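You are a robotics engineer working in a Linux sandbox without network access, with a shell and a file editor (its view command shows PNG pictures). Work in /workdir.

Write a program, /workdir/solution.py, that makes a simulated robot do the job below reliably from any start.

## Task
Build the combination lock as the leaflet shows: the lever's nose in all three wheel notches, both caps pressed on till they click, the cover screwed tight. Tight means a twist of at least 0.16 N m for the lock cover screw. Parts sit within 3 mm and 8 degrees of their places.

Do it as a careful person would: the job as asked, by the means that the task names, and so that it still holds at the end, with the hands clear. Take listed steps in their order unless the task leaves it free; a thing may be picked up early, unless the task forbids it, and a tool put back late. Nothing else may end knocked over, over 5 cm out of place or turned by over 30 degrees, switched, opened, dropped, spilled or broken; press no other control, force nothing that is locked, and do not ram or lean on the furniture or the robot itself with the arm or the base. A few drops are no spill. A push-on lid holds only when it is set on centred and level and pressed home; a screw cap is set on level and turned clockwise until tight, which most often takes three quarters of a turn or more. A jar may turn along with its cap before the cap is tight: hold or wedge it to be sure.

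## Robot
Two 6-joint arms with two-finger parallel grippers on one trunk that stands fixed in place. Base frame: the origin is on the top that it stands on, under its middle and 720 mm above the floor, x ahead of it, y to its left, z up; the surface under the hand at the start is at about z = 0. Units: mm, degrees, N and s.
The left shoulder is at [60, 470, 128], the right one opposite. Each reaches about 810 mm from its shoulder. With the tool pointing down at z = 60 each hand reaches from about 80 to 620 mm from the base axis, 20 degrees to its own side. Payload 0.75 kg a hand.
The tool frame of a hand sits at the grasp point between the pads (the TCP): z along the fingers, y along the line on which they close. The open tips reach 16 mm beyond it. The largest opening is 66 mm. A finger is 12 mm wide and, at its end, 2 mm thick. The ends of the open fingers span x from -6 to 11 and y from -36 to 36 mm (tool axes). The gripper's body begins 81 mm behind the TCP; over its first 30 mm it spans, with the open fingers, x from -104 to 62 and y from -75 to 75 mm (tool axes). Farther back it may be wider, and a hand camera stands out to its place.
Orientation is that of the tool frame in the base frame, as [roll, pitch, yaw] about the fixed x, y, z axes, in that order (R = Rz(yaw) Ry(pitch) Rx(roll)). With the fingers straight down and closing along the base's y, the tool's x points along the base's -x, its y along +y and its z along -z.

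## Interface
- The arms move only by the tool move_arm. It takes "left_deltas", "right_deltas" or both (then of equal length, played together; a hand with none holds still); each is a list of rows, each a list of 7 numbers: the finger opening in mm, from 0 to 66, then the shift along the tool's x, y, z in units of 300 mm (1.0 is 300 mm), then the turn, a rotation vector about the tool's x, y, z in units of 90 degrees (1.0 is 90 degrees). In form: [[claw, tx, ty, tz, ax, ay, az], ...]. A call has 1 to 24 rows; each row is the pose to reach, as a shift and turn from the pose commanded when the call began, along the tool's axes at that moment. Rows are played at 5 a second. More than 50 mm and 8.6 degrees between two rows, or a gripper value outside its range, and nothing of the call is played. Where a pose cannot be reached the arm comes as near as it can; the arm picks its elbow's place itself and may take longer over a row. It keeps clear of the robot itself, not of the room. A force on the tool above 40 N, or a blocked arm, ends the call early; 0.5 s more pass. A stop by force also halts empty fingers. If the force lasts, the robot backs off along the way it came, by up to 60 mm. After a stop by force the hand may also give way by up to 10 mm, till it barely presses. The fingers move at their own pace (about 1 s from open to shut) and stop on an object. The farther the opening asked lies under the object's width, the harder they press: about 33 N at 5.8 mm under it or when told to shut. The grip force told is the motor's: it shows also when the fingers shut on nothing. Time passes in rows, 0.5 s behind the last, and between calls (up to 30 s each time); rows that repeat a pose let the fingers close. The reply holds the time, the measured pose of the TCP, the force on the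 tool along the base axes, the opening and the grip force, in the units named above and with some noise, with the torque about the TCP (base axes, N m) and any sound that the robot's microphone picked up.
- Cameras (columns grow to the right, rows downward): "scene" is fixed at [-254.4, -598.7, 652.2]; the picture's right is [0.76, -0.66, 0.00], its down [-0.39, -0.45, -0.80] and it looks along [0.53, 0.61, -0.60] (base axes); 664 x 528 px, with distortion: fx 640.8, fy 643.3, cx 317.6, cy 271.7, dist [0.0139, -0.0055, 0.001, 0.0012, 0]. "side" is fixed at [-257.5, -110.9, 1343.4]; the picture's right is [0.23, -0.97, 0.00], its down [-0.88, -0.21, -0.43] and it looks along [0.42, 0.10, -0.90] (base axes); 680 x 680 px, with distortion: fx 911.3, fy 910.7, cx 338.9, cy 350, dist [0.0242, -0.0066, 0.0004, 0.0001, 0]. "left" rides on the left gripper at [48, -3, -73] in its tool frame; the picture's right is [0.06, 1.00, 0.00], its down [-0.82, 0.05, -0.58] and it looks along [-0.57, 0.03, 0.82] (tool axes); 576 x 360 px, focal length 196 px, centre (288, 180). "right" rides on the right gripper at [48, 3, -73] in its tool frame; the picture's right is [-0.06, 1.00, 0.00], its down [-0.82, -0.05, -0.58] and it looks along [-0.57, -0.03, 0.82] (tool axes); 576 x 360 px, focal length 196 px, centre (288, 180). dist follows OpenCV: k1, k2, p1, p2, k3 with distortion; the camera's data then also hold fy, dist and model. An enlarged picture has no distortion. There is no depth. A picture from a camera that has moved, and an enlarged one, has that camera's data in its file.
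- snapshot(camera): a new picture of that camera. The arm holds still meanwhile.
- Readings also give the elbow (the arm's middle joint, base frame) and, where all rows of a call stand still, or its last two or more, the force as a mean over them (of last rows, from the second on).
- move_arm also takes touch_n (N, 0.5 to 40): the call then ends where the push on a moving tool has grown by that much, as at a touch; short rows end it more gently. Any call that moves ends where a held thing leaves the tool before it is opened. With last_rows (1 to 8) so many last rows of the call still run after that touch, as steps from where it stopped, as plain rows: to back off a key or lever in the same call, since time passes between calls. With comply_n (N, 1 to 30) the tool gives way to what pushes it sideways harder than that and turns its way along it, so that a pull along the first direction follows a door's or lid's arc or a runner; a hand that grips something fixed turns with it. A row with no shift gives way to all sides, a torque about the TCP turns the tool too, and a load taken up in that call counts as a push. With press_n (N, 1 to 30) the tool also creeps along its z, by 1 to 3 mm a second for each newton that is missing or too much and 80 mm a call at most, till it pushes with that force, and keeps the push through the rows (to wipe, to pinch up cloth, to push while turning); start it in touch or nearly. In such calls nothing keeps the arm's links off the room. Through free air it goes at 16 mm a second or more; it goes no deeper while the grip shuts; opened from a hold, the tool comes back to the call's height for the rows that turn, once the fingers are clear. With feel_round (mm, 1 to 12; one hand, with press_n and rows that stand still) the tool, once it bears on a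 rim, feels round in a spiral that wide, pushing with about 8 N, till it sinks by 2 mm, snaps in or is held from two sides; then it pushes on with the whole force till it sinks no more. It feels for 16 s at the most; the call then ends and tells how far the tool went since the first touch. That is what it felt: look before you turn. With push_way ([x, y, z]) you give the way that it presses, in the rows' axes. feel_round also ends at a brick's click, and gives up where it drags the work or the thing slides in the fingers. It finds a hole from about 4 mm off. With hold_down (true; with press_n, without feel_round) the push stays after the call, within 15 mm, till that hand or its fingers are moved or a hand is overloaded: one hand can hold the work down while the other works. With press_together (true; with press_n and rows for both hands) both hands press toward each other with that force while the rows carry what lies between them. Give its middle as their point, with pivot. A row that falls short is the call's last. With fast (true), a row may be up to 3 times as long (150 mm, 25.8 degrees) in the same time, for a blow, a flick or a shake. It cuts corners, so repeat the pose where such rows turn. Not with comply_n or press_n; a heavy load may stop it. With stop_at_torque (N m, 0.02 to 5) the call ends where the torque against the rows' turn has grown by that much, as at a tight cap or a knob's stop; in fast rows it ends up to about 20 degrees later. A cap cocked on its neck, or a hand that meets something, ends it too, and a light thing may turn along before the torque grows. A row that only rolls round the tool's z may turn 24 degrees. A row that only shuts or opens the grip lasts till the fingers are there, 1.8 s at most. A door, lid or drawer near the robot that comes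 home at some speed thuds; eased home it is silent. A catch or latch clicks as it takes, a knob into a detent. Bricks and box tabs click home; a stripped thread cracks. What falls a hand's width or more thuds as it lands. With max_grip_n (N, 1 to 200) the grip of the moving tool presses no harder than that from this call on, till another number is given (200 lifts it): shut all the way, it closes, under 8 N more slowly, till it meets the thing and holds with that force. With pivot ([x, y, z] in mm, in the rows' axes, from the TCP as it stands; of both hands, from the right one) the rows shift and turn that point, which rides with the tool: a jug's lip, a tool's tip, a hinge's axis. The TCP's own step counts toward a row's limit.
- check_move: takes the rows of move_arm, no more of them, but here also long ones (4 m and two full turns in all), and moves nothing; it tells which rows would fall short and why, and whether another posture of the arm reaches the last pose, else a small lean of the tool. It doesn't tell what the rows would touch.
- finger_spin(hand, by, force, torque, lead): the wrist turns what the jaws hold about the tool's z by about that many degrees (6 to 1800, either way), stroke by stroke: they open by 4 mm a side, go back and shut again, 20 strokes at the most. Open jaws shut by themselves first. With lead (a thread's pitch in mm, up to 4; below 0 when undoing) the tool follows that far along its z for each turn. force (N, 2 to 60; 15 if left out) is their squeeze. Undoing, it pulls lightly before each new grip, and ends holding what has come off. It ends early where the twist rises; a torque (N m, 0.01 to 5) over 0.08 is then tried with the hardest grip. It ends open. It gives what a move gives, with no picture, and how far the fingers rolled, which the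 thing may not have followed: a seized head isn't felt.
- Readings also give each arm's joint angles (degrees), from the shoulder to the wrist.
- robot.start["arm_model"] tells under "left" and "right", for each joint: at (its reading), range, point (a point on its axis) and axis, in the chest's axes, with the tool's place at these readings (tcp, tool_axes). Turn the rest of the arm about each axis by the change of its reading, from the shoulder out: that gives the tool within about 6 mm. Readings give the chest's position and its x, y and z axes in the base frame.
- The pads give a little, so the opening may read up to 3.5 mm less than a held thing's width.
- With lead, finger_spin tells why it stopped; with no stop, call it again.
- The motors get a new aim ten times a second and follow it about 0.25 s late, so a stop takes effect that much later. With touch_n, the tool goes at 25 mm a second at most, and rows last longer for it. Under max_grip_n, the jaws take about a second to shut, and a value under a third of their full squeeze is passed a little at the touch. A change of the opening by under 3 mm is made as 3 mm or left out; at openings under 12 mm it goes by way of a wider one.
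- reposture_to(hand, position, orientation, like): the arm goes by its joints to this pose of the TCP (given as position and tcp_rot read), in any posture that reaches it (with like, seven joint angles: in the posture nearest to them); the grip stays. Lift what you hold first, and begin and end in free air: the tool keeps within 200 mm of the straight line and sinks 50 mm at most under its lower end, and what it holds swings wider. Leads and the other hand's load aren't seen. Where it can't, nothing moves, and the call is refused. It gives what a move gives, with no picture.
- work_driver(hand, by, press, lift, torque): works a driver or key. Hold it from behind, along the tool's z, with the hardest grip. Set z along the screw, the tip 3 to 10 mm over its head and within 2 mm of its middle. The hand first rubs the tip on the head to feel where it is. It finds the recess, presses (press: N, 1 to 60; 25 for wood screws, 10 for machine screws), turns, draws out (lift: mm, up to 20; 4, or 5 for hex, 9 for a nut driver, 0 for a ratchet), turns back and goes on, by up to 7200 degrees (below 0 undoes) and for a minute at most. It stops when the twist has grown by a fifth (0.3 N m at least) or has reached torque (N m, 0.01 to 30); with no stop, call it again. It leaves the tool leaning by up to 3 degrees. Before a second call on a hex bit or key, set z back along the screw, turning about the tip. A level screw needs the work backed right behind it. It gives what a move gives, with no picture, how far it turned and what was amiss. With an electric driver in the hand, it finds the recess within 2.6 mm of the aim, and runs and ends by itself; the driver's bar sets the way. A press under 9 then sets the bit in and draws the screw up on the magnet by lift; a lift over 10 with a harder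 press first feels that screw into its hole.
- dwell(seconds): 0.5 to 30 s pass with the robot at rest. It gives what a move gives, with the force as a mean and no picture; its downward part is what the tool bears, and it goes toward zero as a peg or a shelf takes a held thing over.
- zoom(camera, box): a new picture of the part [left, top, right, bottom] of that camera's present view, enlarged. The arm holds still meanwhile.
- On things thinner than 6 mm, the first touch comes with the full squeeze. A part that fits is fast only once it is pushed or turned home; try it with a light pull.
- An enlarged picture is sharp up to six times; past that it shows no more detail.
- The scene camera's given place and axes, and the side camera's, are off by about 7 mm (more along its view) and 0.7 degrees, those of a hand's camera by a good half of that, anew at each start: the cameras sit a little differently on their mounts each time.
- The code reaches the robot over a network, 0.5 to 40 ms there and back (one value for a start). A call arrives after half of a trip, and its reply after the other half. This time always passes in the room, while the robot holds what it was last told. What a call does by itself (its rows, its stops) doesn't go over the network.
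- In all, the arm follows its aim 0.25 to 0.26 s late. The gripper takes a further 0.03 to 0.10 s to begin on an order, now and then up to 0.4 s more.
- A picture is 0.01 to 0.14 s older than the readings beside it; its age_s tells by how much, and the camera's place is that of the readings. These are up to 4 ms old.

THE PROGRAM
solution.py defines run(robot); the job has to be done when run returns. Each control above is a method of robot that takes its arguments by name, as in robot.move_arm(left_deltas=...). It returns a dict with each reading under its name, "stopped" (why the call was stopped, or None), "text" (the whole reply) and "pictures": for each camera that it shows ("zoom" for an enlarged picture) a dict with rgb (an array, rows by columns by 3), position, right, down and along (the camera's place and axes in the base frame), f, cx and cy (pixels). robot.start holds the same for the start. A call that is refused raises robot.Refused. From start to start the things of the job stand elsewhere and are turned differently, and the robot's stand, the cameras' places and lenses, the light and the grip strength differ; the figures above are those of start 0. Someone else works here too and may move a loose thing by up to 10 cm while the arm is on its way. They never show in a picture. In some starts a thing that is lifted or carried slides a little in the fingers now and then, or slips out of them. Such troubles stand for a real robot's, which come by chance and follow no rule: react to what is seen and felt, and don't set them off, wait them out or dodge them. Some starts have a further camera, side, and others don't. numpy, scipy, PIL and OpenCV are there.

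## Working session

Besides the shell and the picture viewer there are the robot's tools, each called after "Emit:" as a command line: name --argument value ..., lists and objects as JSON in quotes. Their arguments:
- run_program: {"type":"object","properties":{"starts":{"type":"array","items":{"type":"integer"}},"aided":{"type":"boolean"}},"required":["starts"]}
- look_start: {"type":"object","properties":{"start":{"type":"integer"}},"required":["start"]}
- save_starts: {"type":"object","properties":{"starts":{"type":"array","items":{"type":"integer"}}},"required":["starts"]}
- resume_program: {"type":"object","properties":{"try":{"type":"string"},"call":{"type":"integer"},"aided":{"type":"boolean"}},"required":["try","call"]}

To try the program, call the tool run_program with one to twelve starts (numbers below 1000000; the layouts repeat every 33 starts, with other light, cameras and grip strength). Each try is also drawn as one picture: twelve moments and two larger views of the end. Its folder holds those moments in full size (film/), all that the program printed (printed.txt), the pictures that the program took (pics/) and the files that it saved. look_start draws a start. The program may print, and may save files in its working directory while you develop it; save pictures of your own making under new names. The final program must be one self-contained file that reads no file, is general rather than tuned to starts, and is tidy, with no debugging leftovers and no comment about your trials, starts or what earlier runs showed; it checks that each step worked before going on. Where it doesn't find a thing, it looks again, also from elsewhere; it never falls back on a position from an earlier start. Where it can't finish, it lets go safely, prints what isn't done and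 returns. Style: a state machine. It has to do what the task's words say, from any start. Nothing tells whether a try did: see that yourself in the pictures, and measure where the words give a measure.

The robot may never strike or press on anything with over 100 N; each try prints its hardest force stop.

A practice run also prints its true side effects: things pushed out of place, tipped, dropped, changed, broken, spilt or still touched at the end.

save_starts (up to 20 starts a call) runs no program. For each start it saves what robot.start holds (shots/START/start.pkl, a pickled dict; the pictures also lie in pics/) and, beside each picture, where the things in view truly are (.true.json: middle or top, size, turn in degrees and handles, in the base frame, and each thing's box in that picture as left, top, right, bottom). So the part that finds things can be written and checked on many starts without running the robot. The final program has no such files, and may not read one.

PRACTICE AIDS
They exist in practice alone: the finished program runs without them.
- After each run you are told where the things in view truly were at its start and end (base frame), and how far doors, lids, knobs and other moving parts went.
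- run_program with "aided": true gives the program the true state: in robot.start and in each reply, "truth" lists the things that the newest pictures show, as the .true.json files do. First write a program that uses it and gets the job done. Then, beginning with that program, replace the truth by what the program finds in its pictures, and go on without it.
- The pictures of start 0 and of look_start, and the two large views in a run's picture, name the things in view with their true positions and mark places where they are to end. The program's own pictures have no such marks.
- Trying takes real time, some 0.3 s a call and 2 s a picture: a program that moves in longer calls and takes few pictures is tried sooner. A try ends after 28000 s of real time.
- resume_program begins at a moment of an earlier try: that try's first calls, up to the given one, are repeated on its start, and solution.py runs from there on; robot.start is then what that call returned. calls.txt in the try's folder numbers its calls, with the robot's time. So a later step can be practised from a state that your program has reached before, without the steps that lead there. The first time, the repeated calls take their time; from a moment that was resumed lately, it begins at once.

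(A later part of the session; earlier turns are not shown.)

```bash
cd /workdir && cat src/60_space.py
```

```text
# ---------------------------------------------------------------- free space and planning in it

CELL, MAP_CORNER, MAP_SHAPE = 1.5, np.array([-150.0, -570.0]), (560, 880)
LEVELS = np.r_[0:30:2, 30:102:3, 102:200:12, 230, 600]
HOVER, MOVE_COST = 45.0, 3.0
BEST_UPWARD = np.array([0.12, 0, -1])   # in tool axes: a slight lean puts the camera more nearly overhead


def map_cells(points):
    cells = np.clip(np.rint((points[..., :2] - MAP_CORNER) / CELL), 0, np.subtract(MAP_SHAPE, 1)).astype(int)
    return cells[..., 0], cells[..., 1]


def draw_solids(things):
    """A height map of (shape, pose) pairs."""
    height = np.zeros(MAP_SHAPE, np.float32)
    solids = [apply(pose, solid) for shape, pose in things for solid in shape.solids]
    for solid in sorted(solids, key=lambda corners: corners[:, Z].max()):
        outline = cv2.convexHull(np.rint(16 * (solid[:, 1::-1] - MAP_CORNER[::-1]) / CELL).astype(np.int32))
        cv2.fillConvexPoly(height, outline, float(solid[:, Z].max()), shift=4)
    return height


def reshaped(mask, operation, deep, wide):
    """A mask on the map, opened, closed or grown with an oval of this size."""
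    oval = cv2.getStructuringElement(cv2.MORPH_ELLIPSE, (int(wide / CELL) | 1, int(deep / CELL) | 1))
    return cv2.morphologyEx(mask.astype(np.uint8), operation, oval)


def footprints(things, grow):
    return reshaped(draw_solids(things) > 0, cv2.MORPH_DILATE, 2 * grow + 1, 2 * grow + 1)


def robot_body():
    """The room that the robot keeps free round its mast and shoulders."""
    shape = Shape(50.0)
    for radius, top in ((56, 70), (38, 110), (20, 590)):
        shape.lathe((radius, 0), (radius, top))
    for side, (radius, top) in product((-1, 1), ((118, 80), (88, 130), (50, 190))):
        shape.lathe((radius, 0), (radius, top), at=(60, 470 * side))
    return shape, np.eye(4)


def lattice(near, far, counts):
    """Points that fill the block between two four-cornered sections."""
    u, v, w = (t[:, None] for t in grid(*[np.linspace(0, 1, count) for count in counts]))
    a, b, c, d = near[:, None] * (1 - w) + far[:, None] * w
    return (a * (1 - u) + b * u) * (1 - v) + (d * (1 - u) + c * u) * v


@lru_cache(maxsize=None)
def hand_points(opening):
    blocks = []
    for side in (-1, 1):
        tip, knuckle, root, _ = finger_corners(opening, side)
        blocks += [lattice(tip, knuckle, (4, 2, 10)), lattice(knuckle, root, (5, 3, 4))]
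    for spans in HOUSING:
        blocks.append(np.transpose(grid(*[np.linspace(a, b, int((b - a) / 22) + 2) for a, b in spans])))
    return np.vstack(blocks)


class Space:
    """Where things stand, as heights and as the room to the side at each level."""

    def __init__(self, obstacles, things):
        self.height = np.maximum(obstacles, draw_solids([robot_body(), *things]))
        self.shunned = []   # tool poses near which something went wrong
        self.rooms = np.array([(4 * CELL * np.minimum(cv2.distanceTransform(
            (self.height <= level).astype(np.uint8), cv2.DIST_L2, 5), 42)).astype(np.uint8) for level in LEVELS])

    def room(self, points, below=0.0):
        """How far points, lowered by `below`, are from the nearest thing beside them."""
        cells, z = map_cells(points), points[..., Z] - below
        level = np.minimum(np.searchsorted(LEVELS, z), len(LEVELS) - 1)
        return np.where(z >= self.height[cells], self.rooms[level, *cells] / 4, 0)

    def crowding(self, tools, points, margin=0.0):
        """0 where points that ride with the tool have ample room, up to 1 where little; inf where they hit."""
        back = np.maximum(FINGER_TIP - points[:, Z], 0)
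        spare = self.room(apply(tools, points), 0.3 + 0.05 * back + margin) - (0.5 + 0.05 * back + margin)
        tight = (1 - spare / (4 + 0.08 * back)).max(-1, initial=0)
        return np.where(tight < 1, tight ** 2, np.inf)

    def posture_cost(self, arm, tools):
        """How awkward tool poses are for an arm; inf where it cannot take them."""
        joints = np.nan_to_num(arm.inverse(tools), nan=999)
        slack = np.minimum(joints - JOINT_LOW, JOINT_HIGH - joints)
        cost = (2 * np.clip(1 - slack / 30, 0, 1) ** 2 + (joints * [0, 0, 0, 1 / 120, 0, 1 / 250]) ** 2).sum(-1)
        elbow_room = self.room(arm.frames(joints)[0][..., :3, 3])
        return np.where((slack > 0).all(-1) & (elbow_room > 40), cost, np.inf)

    def hand_cost(self, arm, tools, openings):
        """The cost of bringing an open hand down to each of some tool poses."""
        cost = np.maximum(self.posture_cost(arm, tools), self.posture_cost(arm, shift(z=HOVER + 15) @ tools))
        for opening in set(openings):
            rows = np.flatnonzero((openings == opening) & np.isfinite(cost))
            for chunk in np.array_split(rows, len(rows) // 500 + 1):
                cost[chunk] += 4 * self.crowding(tools[chunk], hand_points(opening))
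        for pose in self.shunned:
            probes = apply(tools, 20 * np.eye(3)) - apply(pose, 20 * np.eye(3))
            cost += 2 * np.exp(-(probes ** 2).sum((1, 2)) / 300)
        return cost

    def clearings(self, count, keep_off):
        """Level, open spots between the arms where a part can be set down."""
        x, y = grid(np.arange(90, 400, 10), np.arange(-160, 260, 10))
        cells = map_cells(np.c_[x, y])
        spots = np.c_[x, y, self.height[cells]]
        level = (ndimage.minimum_filter(self.height, 41)[cells] > spots[:, Z] - 1) & (spots[:, Z] < 15)
        level &= footprints(keep_off, 25)[cells] == 0
        room = np.minimum(self.room(spots, -2), 60) + 0.5 * self.room(spots, -40)
        worth = np.where(level & (self.room(spots, -2) > 28), room - 0.3 * norm(spots[:, :2] - (130, 10), axis=1), -1e9)
        chosen = []
        while len(chosen) < count and worth.max() > -1e9:
            chosen.append(spots[worth.argmax()])
            worth[norm(spots - chosen[-1], axis=1) < 50] = -1e9
        return chosen

    def bears(self, shape, pose):
        """Whether a thing has a level floor under it and some room round it."""
        points = apply(pose, shape.skin)
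        points[:, Z] = points[:, Z].min() + 2
        return np.ptp(self.height[map_cells(points)]) < 1 and self.room(points).min() > 8

    def stations(self, kind, keep_off):
        """Poses in which a part can be let go over a clearing."""
        poses = [shift(*spot + 1.5 * UP) @ rest for spot in self.clearings(4, keep_off)
                 for rest in kind.attitudes(30, kind.topples)]
        return [pose for pose in poses if self.bears(kind.shape, pose)]

    def vantages(self, arm, point):
        """Tool poses from which the hand's camera sees a point from near by and from up to three sides."""
        tools, way, slant = camera_poses(arm, point, 180)
        cost = self.hand_cost(arm, tools, np.full(len(tools), WIDE_OPEN)) + abs(slant - 25) / 8
        chosen = []
        while len(chosen) < 3 and np.isfinite(cost.min()):
            best = cost.argmin()
            chosen.append(tools[best])
            cost[abs(wrap(way - way[best])) < 80] = np.inf
        return chosen

    def route(self, arm, T, points, heights):
        """Waypoints to a pose, at the first of some heights that keeps the points of hand and load clear."""
        goal = arm.inverse(T)
        ends = arm.forward(np.array([arm.aim, goal]))
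        probes = np.vstack([np.zeros(3), points[points[:, Z] > -10][::12]])
        middle = arm.inverse(shift(300, -150 * arm.sign, 220) @ DOWN)
        for margin, via, height in product((14, 4), ([], [middle]), heights):
            first, last = (raised(arm, end, height) for end in ends)
            path = np.array([arm.aim, first, *via, last, goal])
            if np.isnan(path).any():
                continue
            tools = arm.forward(arm.between(path, 15))
            away = norm((apply(tools, probes)[:, None] - apply(ends, probes))[..., :2], axis=-1).max(2).min(1)
            tools, margins = tools[away > 6], np.minimum(margin, 0.4 * (away[away > 6, None] - 6))
            if np.isfinite(self.crowding(tools, points, margins) + self.posture_cost(arm, tools)).all():
                return path[1:]
        raise Trouble('there is no clear way')


def camera_poses(arm, point, distance):
    """Tool poses that show a point above the fingers, with the side and the slant from which each looks."""
    yaw, way, slant = grid(np.arange(0, 360, 15), np.arange(0, 360, 30), (8, 18, 28))
    looks = rot(Z, way) @ rot(Y, slant) @ rot(Z, yaw - way) @ DOWN @ shift(z=-distance) @ rot(Y, 10)
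    return shift(*point) @ looks @ shift(*-arm.mount[:3, 3]), way, slant


def raised(arm, T, height):
    """Joints for a pose lifted to at least `height`, drawn in if the arm is too short."""
    if T[Z, 3] >= height:
        return arm.inverse(T)
    T = shift(z=height - T[Z, 3]) @ T
    wrist = apply(T, (0, 0, -HAND_LENGTH)) - arm.shoulder
    excess = max(norm(wrist[:2]) - np.sqrt(595 ** 2 - wrist[Z] ** 2), 0)
    return arm.inverse(shift(*-excess * unit(wrist[:2])) @ T)


def jaw_opening(width):
    return np.minimum(np.ceil(width + 10), WIDE_OPEN)


@dataclass
class Move:
    """One pick and place: the part's pose at both ends and the tool's pose on the part."""
    arm: Arm
    start: np.ndarray
    goal: np.ndarray
    grip: np.ndarray
    width: float
    final: bool = False
    cost: float = 0.0


def grip_costs(space, arm, kind, poses, tilt_scale):
    """For each pose of a part and each grip the least cost, and the spin of the part that gives it."""
    turned = poses[:, None] @ kind.spins
    upward = np.einsum('psi,gij->psgj', turned[..., Z, :3], kind.grips[:, :3, :3])
    tilt, roll = angle_between(upward, -UP), 90 - angle_between(upward, np.eye(3)[Y])
    least_roll = abs(roll).min((1, 2), keepdims=True)
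    pose, spin, grip = index = np.nonzero((tilt < 58) & (abs(roll) < least_roll + 8))
    cost = np.full(tilt.shape, np.inf)
    cost[index] = (space.hand_cost(arm, turned[pose, spin] @ kind.grips[grip], jaw_opening(kind.widths[grip]))
                   + (angle_between(upward[index], BEST_UPWARD) / tilt_scale) ** 2 + (roll[index] / 15) ** 2
                   + kind.costs[grip])
    return cost.min(1), cost.argmin(1)


def plan_retreat(space, move, kind, stations):
    """Where to set down a part that is in hand: on a clearing, else where it came from."""
    poses = np.array([move.start, *(station @ spin for station in stations for spin in kind.spins)])
    tools = poses @ move.grip
    cost = (angle_between(tools[:, :3, Z], -UP) / 35) ** 2
    rows = np.flatnonzero((cost < 2.7) & (abs(tools[:, Z, Y]) < 0.3))
    cost = cost[rows] + space.hand_cost(move.arm, tools[rows], np.full(len(rows), jaw_opening(move.width)))
    cost[rows == 0] += 4 * MOVE_COST
    return poses[rows[cost.argmin()]] if np.isfinite(cost).any() else move.start


def plan_move(space, arms, finishers, kind, pose, seat, awkward, stations):
    """The first move of the cheapest chain that takes a part to its seat, by way of `stations` if need be.

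    A part that lies awkwardly is better set down first.
    """
    poses = np.array([pose, *stations, seat])
    tables = []
    for arm in arms:
        loose, seated = grip_costs(space, arm, kind, poses[:-1], 35), grip_costs(space, arm, kind, poses[-1:], 14)
        tables.append([np.vstack(pair) for pair in zip(loose, seated)])
    cost, spin = map(np.array, zip(*tables))
    for a, arm in enumerate(arms):     # the farther an arm stretches, the less finely it moves
        cost[a, -1] += (norm((seat[:3, 3] - arm.shoulder)[:2]) / 500) ** 4 if arm in finishers else np.inf
    to_go = np.r_[np.full(len(poses) - 1, np.inf), 0]
    fees = MOVE_COST * np.array([1 + 3 * kind.leans(station) for station in stations])
    for _ in range(4):
        onward = cost + to_go[:, None]
        to_go[1:-1] = fees + (cost + onward.min(1, keepdims=True)).min((0, 2))[1:-1]
    onward[:, -1] += 4 * MOVE_COST * awkward
    total = MOVE_COST + cost[:, :1] + onward
    a, goal, g = np.unravel_index(total.argmin(), total.shape)
    return Move(arms[a], poses[0] @ kind.spins[spin[a, 0, g]], poses[goal] @ kind.spins[spin[a, goal, g]],
                kind.grips[g], kind.widths[g], goal == len(poses) - 1, total[a, goal, g])
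```

```bash
cd /workdir && grep -vE "  fit |  land|RSS" runs/031_start26/notes.txt | cut -c1-260 | sed -n '120,160p'; cat src/70_bench.py
```

```text
[471] == choose steel wheel call 471 t 934.1 real 1430 cpu 260
[471] == plan steel wheel call 471 t 934.1 real 1430 cpu 260
[471] PLAN steel wheel left 13.5 [150.   30.    1.5] tilts [16, 0] [ 67.  17. 104. -15.  66. -21.] [78. 27. 93.  0. 60. 78.] pt [ 3.5  0.  16.4]
[471] == approach steel wheel call 471 t 934.1 real 1434 cpu 263
[474] AT steel wheel 0.82 171
[474] == grasp steel wheel call 474 t 969.7 real 1452 cpu 263
[476]   grip 53.1 26.9 miss [-0.02  0.   -0.31]
[477] == set_down steel wheel call 477 t 975.5 real 1456 cpu 263
[484] DOWN steel wheel 0.75
[484] == choose steel wheel call 484 t 988.2 real 1468 cpu 263
[484] == plan steel wheel call 484 t 988.2 real 1468 cpu 263
[484] == look_closer steel wheel call 484 t 988.2 real 1475 cpu 270
[490] CLOSER steel wheel [149.  31.] 3 0.74 [148.95  31.09  -0.44   0.01  -0.02  60.59]
[490]     hue steel wheel [ 0.07 -0.03] 0.74
[490] == plan steel wheel call 490 t 1008.9 real 1491 cpu 271
[490] TROUBLE plan Trouble('no grip leads the steel wheel to its place')
[490] == clear steel wheel call 490 t 1008.9 real 1501 cpu 278
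[495] == survey steel wheel call 495 t 1024.5 real 1512 cpu 278
[495] WATCHDOG
# ---------------------------------------------------------------- the survey of the bench

SURVEY_ROWS = {'left': (80, 230, 380, 540), 'right': (-40, -180, -310)}
SURVEY_COLUMNS = (90, 270, 450), (130, 340, 490)
SURVEY_BOX = np.array([0.25, 0, 0.75, 0.5])     # the part of the picture above the fingers
BENCH_LOW, BENCH_HIGH = (-0.11, -0.16, -0.75), (0.13, 0.16, 0.5)
HOLLOW_KINDS, PEGGED_KINDS = (post_cap, lever_cap, plunger), (wheel, spacer, disc)
LEANS = [rot(Z, way) @ rot(Y, lean) @ rot(Z, -way) for lean, step in ((18, 60), (36, 36)) for way in range(0, 360, step)]
PEG_SHOULDER, BACK_ROW, REACH, TALLEST, WALL = 18.0, 440, 600, 104.0, 1000.0


def survey_postures(arm, lap):
    """Joints from which a hand's camera sees the bench from many sides; each lap gives other ones."""
    rows = SURVEY_ROWS[arm.side]
    spots = [(x, y) for columns, order in zip(SURVEY_COLUMNS, (rows, rows[::-1]))
             for row, y in enumerate(order) for x in columns[::1 - 2 * (row % 2)]]
    for k, spot in enumerate(spots, 31 * lap):
        tools, way, slant = camera_poses(arm, spot, 320)
        joints = np.nan_to_num(arm.inverse(tools), nan=999)
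        hand = apply(tools, hand_points(WIDE_OPEN)[::3])
        safe = (np.all((joints > JOINT_LOW) & (joints < JOINT_HIGH), -1) & (arm.frames(joints)[0][:, Y, 3] < 490)
                & np.all((hand > (20, -600, 140)) & (hand < (560, 490, 600)), (1, 2))
                & (norm(tools[:, :2, 3], axis=1) > 175) & (norm(hand[..., :2], axis=-1).min(1) > 70))
        cost = (abs(joints[:, 5] - 130 * np.sin(0.9 * k)) / 30 + abs(wrap(way - 137.5 * k)) / 60
                + abs(slant - (24 if k % 3 else 10)) / 10)
        if safe.any():
            yield joints[np.argmin(np.where(safe, cost, np.inf))]


def parking(arm):
    return shift(380, -370 * arm.sign, 230) @ rot(Z, 25 * arm.sign) @ DOWN


def silhouette(view, things, grow):
    """The pixels that (shape, pose) pairs cover."""
    mask = np.zeros(view.size[::-1], np.uint8)
    for shape, pose in things:
        for solid in shape.solids:
            pixels, depth = view.project(apply(pose, solid))
            if depth.min() > 10:
                cv2.fillConvexPoly(mask, cv2.convexHull(np.rint(pixels).astype(np.int32)), 1)
    return cv2.dilate(mask, np.ones((2 * grow + 1, 2 * grow + 1)))


def open_pixels(view):
    return 1 - silhouette(view, [view.fingers], 3)


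def mosaic(views, height):
    """The median of all views laid onto the map at a height; NaN where under two see it."""
    layers = np.full((*MAP_SHAPE, 3, len(views)), 255, np.uint8)
    count = np.zeros(MAP_SHAPE, int)
    for k, view in enumerate(views):
        laid = view.from_above(np.dstack([view.rgb, 255 * open_pixels(view)]), MAP_CORNER, CELL, MAP_SHAPE, height)
        seen = laid[..., 3] == 255
        layers[seen, :, k] = laid[seen, :3]
        count += seen
    layers.sort(kind='stable')
    middle = [np.take_along_axis(layers, index[..., None, None], 3)[..., 0] for index in ((count - 1) // 2, count // 2)]
    return np.where(count[..., None] >= 2, np.mean(middle, 0, np.float32), np.nan)


def tint(rgb, white):
    red, green, blue = np.moveaxis(np.log((rgb + 4) / (white + 4), dtype=np.float32), -1, 0)
    return np.stack([red - green, blue - green, green], -1)


def like_bench(tints):
    return np.all((tints > BENCH_LOW) & (tints < BENCH_HIGH), -1)


def bar(reach, turn):
    ends = np.rint(reach * (1 + np.outer((-1, 1), rot(Z, turn)[:2, X]))).astype(int).tolist()
    return cv2.line(np.zeros((2 * reach + 1, 2 * reach + 1), np.uint8), *ends, 1)


@lru_cache(maxsize=48)
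def edge_maps(view, level):
    """The strength of edges in a picture, 0 to 255, for eight directions of their normal."""
    right, down = (cv2.Sobel(log_picture(view, level), -1, *order, scale=0.25) for order in ((1, 0), (0, 1)))
    turns = rot(Z, 22.5 * np.arange(8))[:, :2, X].tolist()
    return np.array([255 * edge_strength(cos * right + sin * down, cos * down - sin * right)
                     for cos, sin in turns], np.uint8)


def best_views(views, point, others, count):
    """The nearest views that show a point."""
    def shows(view):
        return view.inside(view.project(point)[0], 6) and not any(
            shape.hides(apply(inv(pose), [point]), apply(inv(pose), view.eye), 0)[0]
            for shape, pose in [*others, view.fingers])
    return sorted(filter(shows, views), key=lambda view: norm(view.eye - point) / view.focal)[:count]


def search(shape, attitudes, spot, floors, views, others):
    """For each attitude of a shape, the pose near a spot in which its edges match the views best."""
    span, trials = shape.grain * np.arange(-6, 7), []
    for levels, attitude in product(np.split(floors, np.flatnonzero(np.diff((floors + 1) // 22)) + 1), attitudes):
        offsets, pose = np.transpose(grid(span, span, levels - levels.mean())), shift(*spot, levels.mean()) @ attitude
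        middle, total, count = apply(pose, shape.middle), np.zeros(len(offsets)), 0
        for view in views:
            _, pixels, normals, scale = seen_edges(shape, pose, view, others)
            if len(pixels) > 6:
                level = int(np.clip(np.log2(shape.grain * scale.mean()), 0, 4))
                maps, few = edge_maps(view, level), slice(None, None, len(pixels) // 80 + 1)
                moved = pixels[few, None] + view.project(middle + offsets)[0] - view.project(middle)[0]
                column, row = np.clip(np.rint(moved / 2 ** level), 0, np.array(maps.shape[:0:-1]) - 1).astype(int).T
                total += maps[np.rint(heading(normals[few]) / 22.5).astype(int) % 8, row, column].sum(1) / 255
                count += len(moved)
        trials.append(Fit(shift(*offsets[total.argmax()]) @ pose, total.max() / (count + 20), count))
    trials.sort(key=lambda trial: -trial.score)
    starts = []
    for trial in trials:
        if trial.score > max(0.8 * trials[0].score, 0.2) and len(starts) < 4 and all(
                norm(pose_step(inv(pose) @ trial.pose) / [8, 8, 8, 20, 20, 20]) > 1 for pose in starts):
            starts.append(trial.pose)
    return starts


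def merit(part, found, views, others, white):
    """The score of a fit, lessened if what it covers has another hue than the part."""
    shape = part.shape
    if not found.score or shape.radius > 60:
        return found.score
    points = apply(found.pose, shape.middle + 0.75 * (shape.skin - shape.middle))
    colours = [sample(view.rgb, view.project(points)[0])
               for view in best_views(views, apply(found.pose, shape.middle), others, 7) or views]
    hue = np.median(tint(np.vstack(colours).astype(np.float32), white), 0)[:2]
    note('    hue', part.name, hue, round(found.score, 2)) if len(views) < 4 else None #dev
    return found.score * np.exp(-(max(norm(hue - part.colour[:2]) - 0.2, 0) / 0.12) ** 2)


def lettering(pose, views):
    """How much of the cover's yellow lettering shows where it should be."""
    points = apply(pose, np.transpose(grid(range(28, 50), range(8, 16), [62])))
    colours = [sample(log_picture(view, 0), view.project(points)[0]) for view in views
               if view.inside(view.project(points)[0]).all()]
    return np.median([np.std(colour[:, 0] - colour[:, 1]) for colour in colours] or [0])


def hollowness(shape, pose, views, others):
    """Above zero if a part's bore shows where it should be, below zero if it shows at the other end."""
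    around = np.c_[rot(Z, np.arange(0, 360, 30))[:, :2, X], np.zeros(12)]
    votes = [0.0]
    for view, (height, sign) in product(views, ((-0.6, 1), (2 * shape.middle[Z] + 0.6, -1))):
        centre = apply(pose, (0, 0, height))
        facing = -sign * pose[:3, Z] @ unit(view.eye - centre)
        if facing > 0.3 and best_views([view], centre, others, 1):
            bore, rim = (np.median(sample(log_picture(view, 0), view.project(
                apply(pose, share * shape.breadth * around + (0, 0, height)))[0]).max(-1)) for share in (0.12, 0.39))
            votes.append(sign * facing * (rim - bore - 0.35))
    return sum(votes)


def find_notch(pose, view, others):
    """A wheel's pose, turned to where its notch shows best."""
    def clarity(turned):
        _, pixels, normals, scale = seen_edges(NOTCH, turned, view, others)
        return find_edges(view, pixels, normals, np.hypot(0.6 * scale, 0.8))[1].mean() if len(pixels) > 12 else 0

    turned = max(pose @ rot(Z, np.arange(0, 360, 3)), key=clarity)
    return turned if clarity(turned) > 1.25 * clarity(pose) > 0 else pose


def examine(kind, spot, floor, views, others, leans=()):
    """The best pose of a thing near a spot, on a floor given as a height map.

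    Where the floor is uneven the thing may lean; `leans` are the turns from which that is tried anywhere.
    """
    shape = kind.shape
    under, around = (np.unique(floor[map_cells(spot + np.transpose(grid(span, span)))]) - 0.3
                     for span in ((-8, 8), shape.radius * np.linspace(-1, 1, 7)))
    if kind in PEGGED_KINDS and under.max() > 0:
        under = np.union1d(under, PEG_SHOULDER - 0.3)
    middle = np.r_[spot, under.max() + apply(kind.rests[0], shape.middle)[Z] + 2]
    others = [(other, pose) for other, pose in others
              if norm(apply(pose, other.middle) - middle) < other.radius + shape.radius + 40]
    views = best_views(views, middle, others, 7)

    def refine(pose, reach, tilt=0.1, lift=0.7):
        found = fit(shape, pose, views, (reach, reach, lift, tilt, tilt, 8), reach, others=others)
        return found if found.seen > 60 else Fit(pose)

    def best(fits):
        return max(fits, key=lambda found: found.score, default=Fit(None))

    attitudes = kind.attitudes(min(15, 120 * shape.grain / shape.radius))
    found = best(refine(pose, 1.2 * shape.grain) for pose in search(shape, attitudes, spot, under, views, others))
    if len(views) < 2 or not (found.score or leans):
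        return Fit(None)
    if len(around) > 1 and found.score < 0.65 or leans and found.score < 0.45:
        attitudes = [kind.grounded(lean @ attitude) for lean in leans for attitude in attitudes]
        starts = search(shape, attitudes, spot, np.arange(around[0], under[-1] + 6, 4), views, others)
        leaning = best(refine(refine(pose, 3.5, 12, 4).pose, 2.0, 8, 3) for pose in [found.pose] * bool(found.score) + starts)
        if leaning.score > found.score + 0.05:
            found = leaning
    if found.score and kind is cover:
        return refine(max((found.pose, found.pose @ rot(Z, 180)), key=lambda pose: lettering(pose, views)), 3)
    if found.score and kind in HOLLOW_KINDS and abs(found.pose[Z, Z]) > 0.9 and hollowness(shape, found.pose, views, others) < 0:
        return refine(found.pose @ shape.flip, 1.0)
    return found


class Survey:
    """Pictures of the whole bench, and what can be found in them."""

    def __init__(self, views):
        self.views, self.examined, self.mosaics = views, {}, {}
        near = mosaic(views, 5)[map_cells(np.transpose(grid(range(30, 480, 6), range(-250, 450, 6))))]
        hues = tint(near, np.ones(3))[:, :2]
        self.white = np.median(near[norm(hues - np.nanmedian(hues, 0), axis=1) < 0.1], 0)

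    def tints(self, height):
        """The map's colours at a height; zero where they are not known."""
        if height not in self.mosaics:
            self.mosaics[height] = np.nan_to_num(tint(mosaic(self.views, height), self.white))
        return self.mosaics[height]

    def verdicts(self, view, known):
        """For each pixel, as three masks, whether it shows the bench top, a known thing or something else."""
        colour = tint(cv2.GaussianBlur(view.rgb, (0, 0), 1.5).astype(np.float32), self.white)
        bench = cv2.erode(like_bench(colour).astype(np.uint8), np.ones((3, 3)))
        thing = silhouette(view, known, 2)
        return np.dstack([bench & ~thing, thing, ~bench & ~thing]) & open_pixels(view)[..., None]

    def votes(self, masks, level):
        laid = [view.from_above(mask, MAP_CORNER, CELL, MAP_SHAPE, level) for view, mask in zip(self.views, masks)]
        return np.moveaxis(sum(laid), -1, 0)

    @cached_property
    def leaflet(self):
        """A height map of the leaflet, which leans back from its white lower margin."""
        white = np.clip(self.tints(5)[..., 2], 0, 0.8) * (norm(self.tints(5)[..., :2], axis=-1) < 0.2)
        x, y, turn = grid(range(BACK_ROW, 620, 4), range(-200, 500, 15), np.arange(-9, 10, 1.5))
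        poses, margin = shift(x, y) @ rot(Z, turn), np.transpose(grid([4], range(-210, 211, 14), [0]))
        on, before = (white[map_cells(apply(poses, margin - (back, 0, 0)))].mean(1) for back in (0, 9))
        return draw_solids([(LEAFLET, poses[np.argmax(2 * on - before)])])

    def obstacles(self, known):
        """A height map of what stands on the bench besides the known things: all that no view sees through.

        The bench's left edge is taken for a wall.
        """
        masks = [self.verdicts(view, known) for view in self.views]
        bench, thing, other = self.votes(masks, 0)
        labels = ndimage.label(reshaped((bench + thing > 0) & (other <= 2 * bench), cv2.MORPH_OPEN, 4, 4))[0]
        taken = (labels != np.bincount(labels[labels > 0]).argmax()) & (footprints(known, 6) == 0)
        solid = reshaped(taken, cv2.MORPH_OPEN, 32, 32)
        for view, mask in zip(self.views, masks):
            mask[..., 0] &= cv2.warpPerspective(1 - solid, view.homography(MAP_CORNER, CELL, 0), view.size)
        height = np.full(MAP_SHAPE, TALLEST, np.float32)
        for level in (90, 75, 62, 50, 35, 20):
            bench, _, other = self.votes(masks, level)
            height[(reshaped((bench >= 2) | (bench > other), cv2.MORPH_OPEN, 8, 8) > 0) & (height > level)] = level
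        height = np.where(self.leaflet > 0, self.leaflet, solid * cv2.dilate(solid * height, np.ones((9, 9))))
        (near, far), (left, _) = map_cells(np.array([[220, 420], [BACK_ROW, 420]]))
        height[:, left + int(np.median(np.c_[solid[near:far, left:], np.ones(far - near)].argmax(1))):] = WALL
        return height

    def blobs(self, part, heights, taken, known):
        """Spots where a patch of the part's colour and size has plain or known surroundings, and how clear each is."""
        half, reach, response = part.shape.breadth / 2 / CELL, int(1.2 * part.shape.radius / CELL) + 4, 0
        for height in heights:
            unlike = np.minimum(50 * norm((self.tints(height) - part.colour) * (3, 3, 1), axis=-1) + 10, 255)
            unlike = cv2.GaussianBlur(unlike.astype(np.float32), (0, 0), 0.3 * half)
            around = np.min([cv2.morphologyEx(unlike, cv2.MORPH_CLOSE, bar(reach, turn)) for turn in range(0, 180, 30)], 0)
            response = np.maximum(response, 1 - unlike / around)
        plain = (like_bench(self.tints(5)) & self.tints(5).any(-1) | known).astype(np.float32)
        inner, outer = (cv2.boxFilter(plain, -1, (size, size), normalize=False) for size in (2 * reach + 1, 2 * reach + 21))
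        response = response * ((outer - inner) / ((2 * reach + 21) ** 2 - (2 * reach + 1) ** 2)) ** 2
        peaks = np.argwhere((response == ndimage.maximum_filter(response, int(2 * half))) & (response > 0.04) & ~taken)
        for peak in sorted(map(tuple, peaks), key=lambda peak: -response[peak]):
            if not taken[peak]:
                labels = ndimage.label(response >= 0.5 * response[peak])[0]
                blob = labels == labels[peak]
                taken = taken | blob
                yield MAP_CORNER + CELL * np.argwhere(blob).mean(0), response[peak]

    def find(self, part, floors, others, barred=0, heights=(5, 15, 24)):
        """Look for a part on the bench or on `floors`; sets its pose, if one fits, and adds to its leads."""
        floor = draw_solids(floors)
        beside = [(shape, pose) for shape, pose in others if not any(pose is place for _, place in floors)]
        taken = footprints([robot_body(), *beside], 3) + barred > 0
        taken[:map_cells(np.zeros(2))[X]] = taken[map_cells(np.full(2, REACH))[X]:] = True
        known = (footprints(others + floors, 10) > 0) | (part.shape.radius > 50)
        best, leads = 0.22, []
        self.log = [] #dev
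        for spot, clarity in islice(self.blobs(part, (60,) if part.kind is cover else heights, taken, known), 10):
            key = part.kind, *np.rint(spot), len(floors)
            if key not in self.examined:
                self.examined[key] = examine(part.kind, spot, floor, self.views, others)
            found = self.examined[key]
            score = merit(part, found, self.views, others, self.white)
            self.log.append((spot, clarity, score, found.pose)) #dev
            leads.append((score + clarity, spot))
            if score > best and not taken[map_cells(apply(found.pose, part.shape.middle))]:
                best, part.pose = score, found.pose
            if best > (0.42 if part.kind is screw else 0.5):
                break
        part.leads += [spot for promise, spot in sorted(leads, key=lambda lead: -lead[0])[:4] if promise > 0.3]
        note('FOUND', part.name, [(*s.round().astype(int).tolist(), round(float(l), 2), round(float(c), 2)) for s, l, c, p in self.log], None if part.pose is None else pose_step(part.pose)) #dev


class Bench:
    """What is known of the things on the bench."""

    def __init__(self):
        self.lock, self.driver = Part('lock base', base, BRONZE), Part('screwdriver', driver, RED)
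        self.board, self.tray = Part('board', board, WOOD), Part('tray', tray, WOOD)
        self.parts, self.pegs = leaflet(), []
        self.obstacles = np.zeros(MAP_SHAPE, np.float32)
        self.white = None   # the colour of the bench top

    @property
    def floors(self):
        return placed([self.board, self.tray]) + self.pegs

    @property
    def assembly(self):
        return placed([self.lock, *(part for part in self.parts if part.fitted)])

    @property
    def loose(self):
        return [part for part in (self.driver, *self.parts) if not part.fitted]

    def others(self, but=None):
        return self.assembly + placed([part for part in self.loose if part is not but])

    def space(self, but=None, trim=0):
        """The room for moving one part; near it the generous outline of obstacles can be trimmed."""
        obstacles = self.obstacles
        if trim:
            trimmed = cv2.erode(obstacles, np.ones((int(2 * trim / CELL) | 1,) * 2))
            obstacles = np.where(footprints(placed([but]), 110), trimmed, obstacles)
        return Space(obstacles, self.floors + self.others(but))

    def place_lock(self, pose):
        self.lock.pose = pose
        for part in self.parts:
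            if part.fitted:
                part.pose = pose @ part.seat

    def confirm(self, thing, views, least=0.42):
        """Keep a thing's pose, corrected, only if the views show it there."""
        if thing.pose is not None:
            others = self.others(thing)
            views = best_views(views, thing.middle, [], 8)
            found = fit(thing.shape, thing.pose, views, (3, 3, 0.7, 0.1, 0.1, 2), 3, others=others)
            thing.pose = found.pose if merit(thing, found, views, others, self.white) > least else None

    def take_stock(self, survey, wanted=None):
        """Find all things, the broadest first, and map what else stands about.

        Once the work has begun and a part is `wanted`, strays are also sought on top of other things.
        """
        self.white = survey.white
        self.confirm(self.lock, survey.views, 0.3)
        if self.lock.pose is None:
            survey.find(self.lock, [], [], survey.leaflet)
        if self.lock.pose is None:
            raise Trouble('the lock base is not to be seen')
        self.place_lock(self.lock.pose)
        for thing in self.board, self.tray, *self.loose:
            self.confirm(thing, survey.views)
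            thing.leads = []
        for floor in self.board, self.tray:
            if floor.pose is None:
                survey.find(floor, [], self.assembly + self.floors, survey.leaflet)

        def missing():
            return sorted((part for part in self.loose if part.pose is None), key=lambda part: -part.shape.breadth)

        for part in missing():
            if part.shape.breadth > 30:
                survey.find(part, self.floors, self.others(), survey.leaflet)
        self.obstacles = np.maximum(survey.obstacles(self.floors + self.others()),
                                    draw_solids([(NEIGHBOURS, self.lock.pose)]))
        for part in missing():
            if part.shape.breadth <= 30:
                survey.find(part, self.floors, self.others(), self.obstacles)
        if wanted:
            self.confirm(wanted, survey.views)
        for part in missing() if wanted else ():
            twins = placed([twin for twin in self.loose if (twin.kind, twin.colour) == (part.kind, part.colour)])
            survey.find(part, self.floors + self.others(), self.others(), survey.leaflet + footprints(twins, 3), (28, 45, 90))
        self.pegs = self.pegs or [(PEG, shift(*part.middle[:2])) for part in self.loose
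                                  if part.kind in PEGGED_KINDS and part.pose is not None]

    def identify(self, part, spot, views):
        """Tell from near views whether a part lies at a spot, and how."""
        for other in self.loose:
            if other.pose is not None and norm(other.middle[:2] - spot) < 12:
                other.leads.insert(0, other.middle[:2])
                self.confirm(other, views, 1 if (other.kind, other.colour) == (part.kind, part.colour) else 0.42)
        others = self.others()
        found = examine(part.kind, spot, draw_solids(self.floors + others), views, others, LEANS)
        note('CLOSER', part.name, spot.round(), len(views), round(found.score, 2), found.pose is not None and pose_step(found.pose)) #dev
        if merit(part, found, views, others, self.white) > 0.42:
            part.pose = found.pose
            self.obstacles[footprints(placed([part]), part.shape.breadth / 5) > 0] = 0
        return part.pose is not None


def placed(things):
    return [(thing.shape, thing.pose) for thing in things if thing.pose is not None]
```

```bash
cd /workdir && for d in runs/02[7-9]_start* runs/03*_start*; do awk -v d=$d '/== /{st=$3" "$4" "$5} /held thing left/{ if (st !~ /run_down/) printf "%s: %s %s\n", d, $1, st }' $d/notes.txt; done
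```

```text
runs/027_start0: [563] grasp screwdriver call
runs/027_start2: [182] align copper wheel
runs/028_start22: [672] tighten screwdriver call
runs/028_start22: [672] tighten screwdriver call
runs/028_start3: [209] grasp steel wheel
runs/029_start5: [197] grasp copper wheel
runs/029_start6: [613] grasp screwdriver call
runs/031_start23: [937] set_down screwdriver call
runs/031_start26: [142] grasp steel wheel
runs/031_start26: [249] align steel wheel
runs/031_start26: [370] align steel wheel
```

```bash
cd /workdir && grep -E "FOUND spring|CAL" runs/031_start28/notes.txt | cut -c1-420; sed -n '/^\[525\] TROUBLE/,/^\[550\]/p' runs/031_start28/notes.txt | cut -c1-200 | grep -v "stops so far: 1$"; grep -E "^54[0-5] " runs/031_start28/calls.txt | cut -c1-200; ls runs/031_start28/film
```

```text
[95] CAL 0.34837516133336893 [array([ 0.56,  0.65,  0.08, -2.59,  0.95, -3.72]), array([ 1.04,  0.  , -0.42, -2.1 , -0.35, -3.04])] [array([ 0.02, -1.48,  0.42,  0.02, -0.53, -0.  ]), array([ 0.  ,  1.48, -1.46, -0.08,  0.24,  0.  ])]
[95] FOUND spring [(199, -242, 0.26, 0.25), (396, -310, 0.15, 0.25), (332, -268, 0.14, 0.17), (527, -358, 0.14, 0.0), (283, -259, 0.13, 0.02), (377, -179, 0.12, 0.07), (352, -190, 0.11, 0.12), (211, -88, 0.1, 0.03), (349, -189, 0.1, 0.12), (375, -93, 0.1, 0.01)] [ 207.75 -250.61    4.52  -98.24   44.71   98.22]
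[640] CAL 0.3446657964625607 [array([ 0.64,  0.51,  0.06, -2.59,  1.  , -3.72]), array([ 1.06, -0.13, -0.31, -2.06, -0.39, -3.55])] [array([ 0.02, -1.42,  0.19,  0.13, -0.47, -0.  ]), array([-0.  ,  1.42, -0.8 , -0.15,  0.3 ,  0.  ])]
[640] FOUND spring [(198, -240, 0.28, 0.26), (378, 262, 0.12, 0.02), (591, -329, 0.11, 0.0), (203, -249, 0.1, 0.31), (448, 320, 0.1, 0.01), (279, 337, 0.09, 0.02), (279, -259, 0.09, 0.03), (439, 377, 0.09, 0.01), (458, 263, 0.09, 0.01), (566, -178, 0.08, 0.0)] [ 204.66 -244.87    6.    107.23   33.88 -107.25]
[640] FOUND spring [(276, 8, 0.53, 0.36), (278, -9, 0.51, 0.34), (484, -106, 0.46, 0.09), (287, 26, 0.46, 0.69)] [272.92  21.84  31.72  -1.    90.     1.  ]
[788] CAL 0.3805669494907516 [array([ 0.6 ,  0.4 ,  0.19, -2.6 ,  0.87, -3.72]), array([ 0.98, -0.19, -0.25, -2.06, -0.5 , -3.37])] [array([ 0.01, -1.12,  0.13,  0.05, -0.49,  0.  ]), array([-0.01,  1.12, -0.11, -0.29,  0.26,  0.  ])]
[788] FOUND spring [(198, -241, 0.29, 0.21), (396, -311, 0.26, 0.24), (284, -80, 0.17, 0.24), (380, 265, 0.11, 0.01), (17, -64, 0.11, 0.0), (279, -258, 0.1, 0.04), (355, -181, 0.09, 0.12), (205, -250, 0.09, 0.24), (360, 34, 0.09, 0.0), (278, 338, 0.09, 0.01)] [ 394.42 -297.09    4.98   59.36   75.09  -59.35]
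[788] FOUND spring [(278, -11, 0.55, 0.21), (501, -55, 0.46, 0.0), (291, 29, 0.41, 0.65)] [273.47  29.4   37.86  -1.96 105.71   4.15]
[525] TROUBLE look_closer Trouble('the spring is not to be seen')
[525] == clear spring call 525 t 871.2 real 1446 cpu 140
[530] == survey spring call 530 t 883.4 real 1454 cpu 140
[530] RSS 344
[543]   >> move_arm the left upper arm leant on something, up to 23 N | stops so far: 1 | stopped in row 6 (left hand): the arm was blocked; the commanded pose is now the measured one
[543] TROUBLE survey Trouble('the arm was stopped during the survey')
[543] == clear spring call 543 t 905.9 real 1471 cpu 141
[548] == survey spring call 548 t 912.3 real 1476 cpu 141
[548] RSS 344
540 903.3 s move_arm
541 904.2 s move_arm
542 904.3 s zoom
543 905.9 s move_arm
544 906.8 s move_arm
545 907.5 s reposture_to
00_0s.png
01_56s.png
02_96s.png
03_164s.png
04_259s.png
05_401s.png
06_559s.png
07_817s.png
08_959s.png
09_1190s.png
10_1399s.png
11_1668s.png
```

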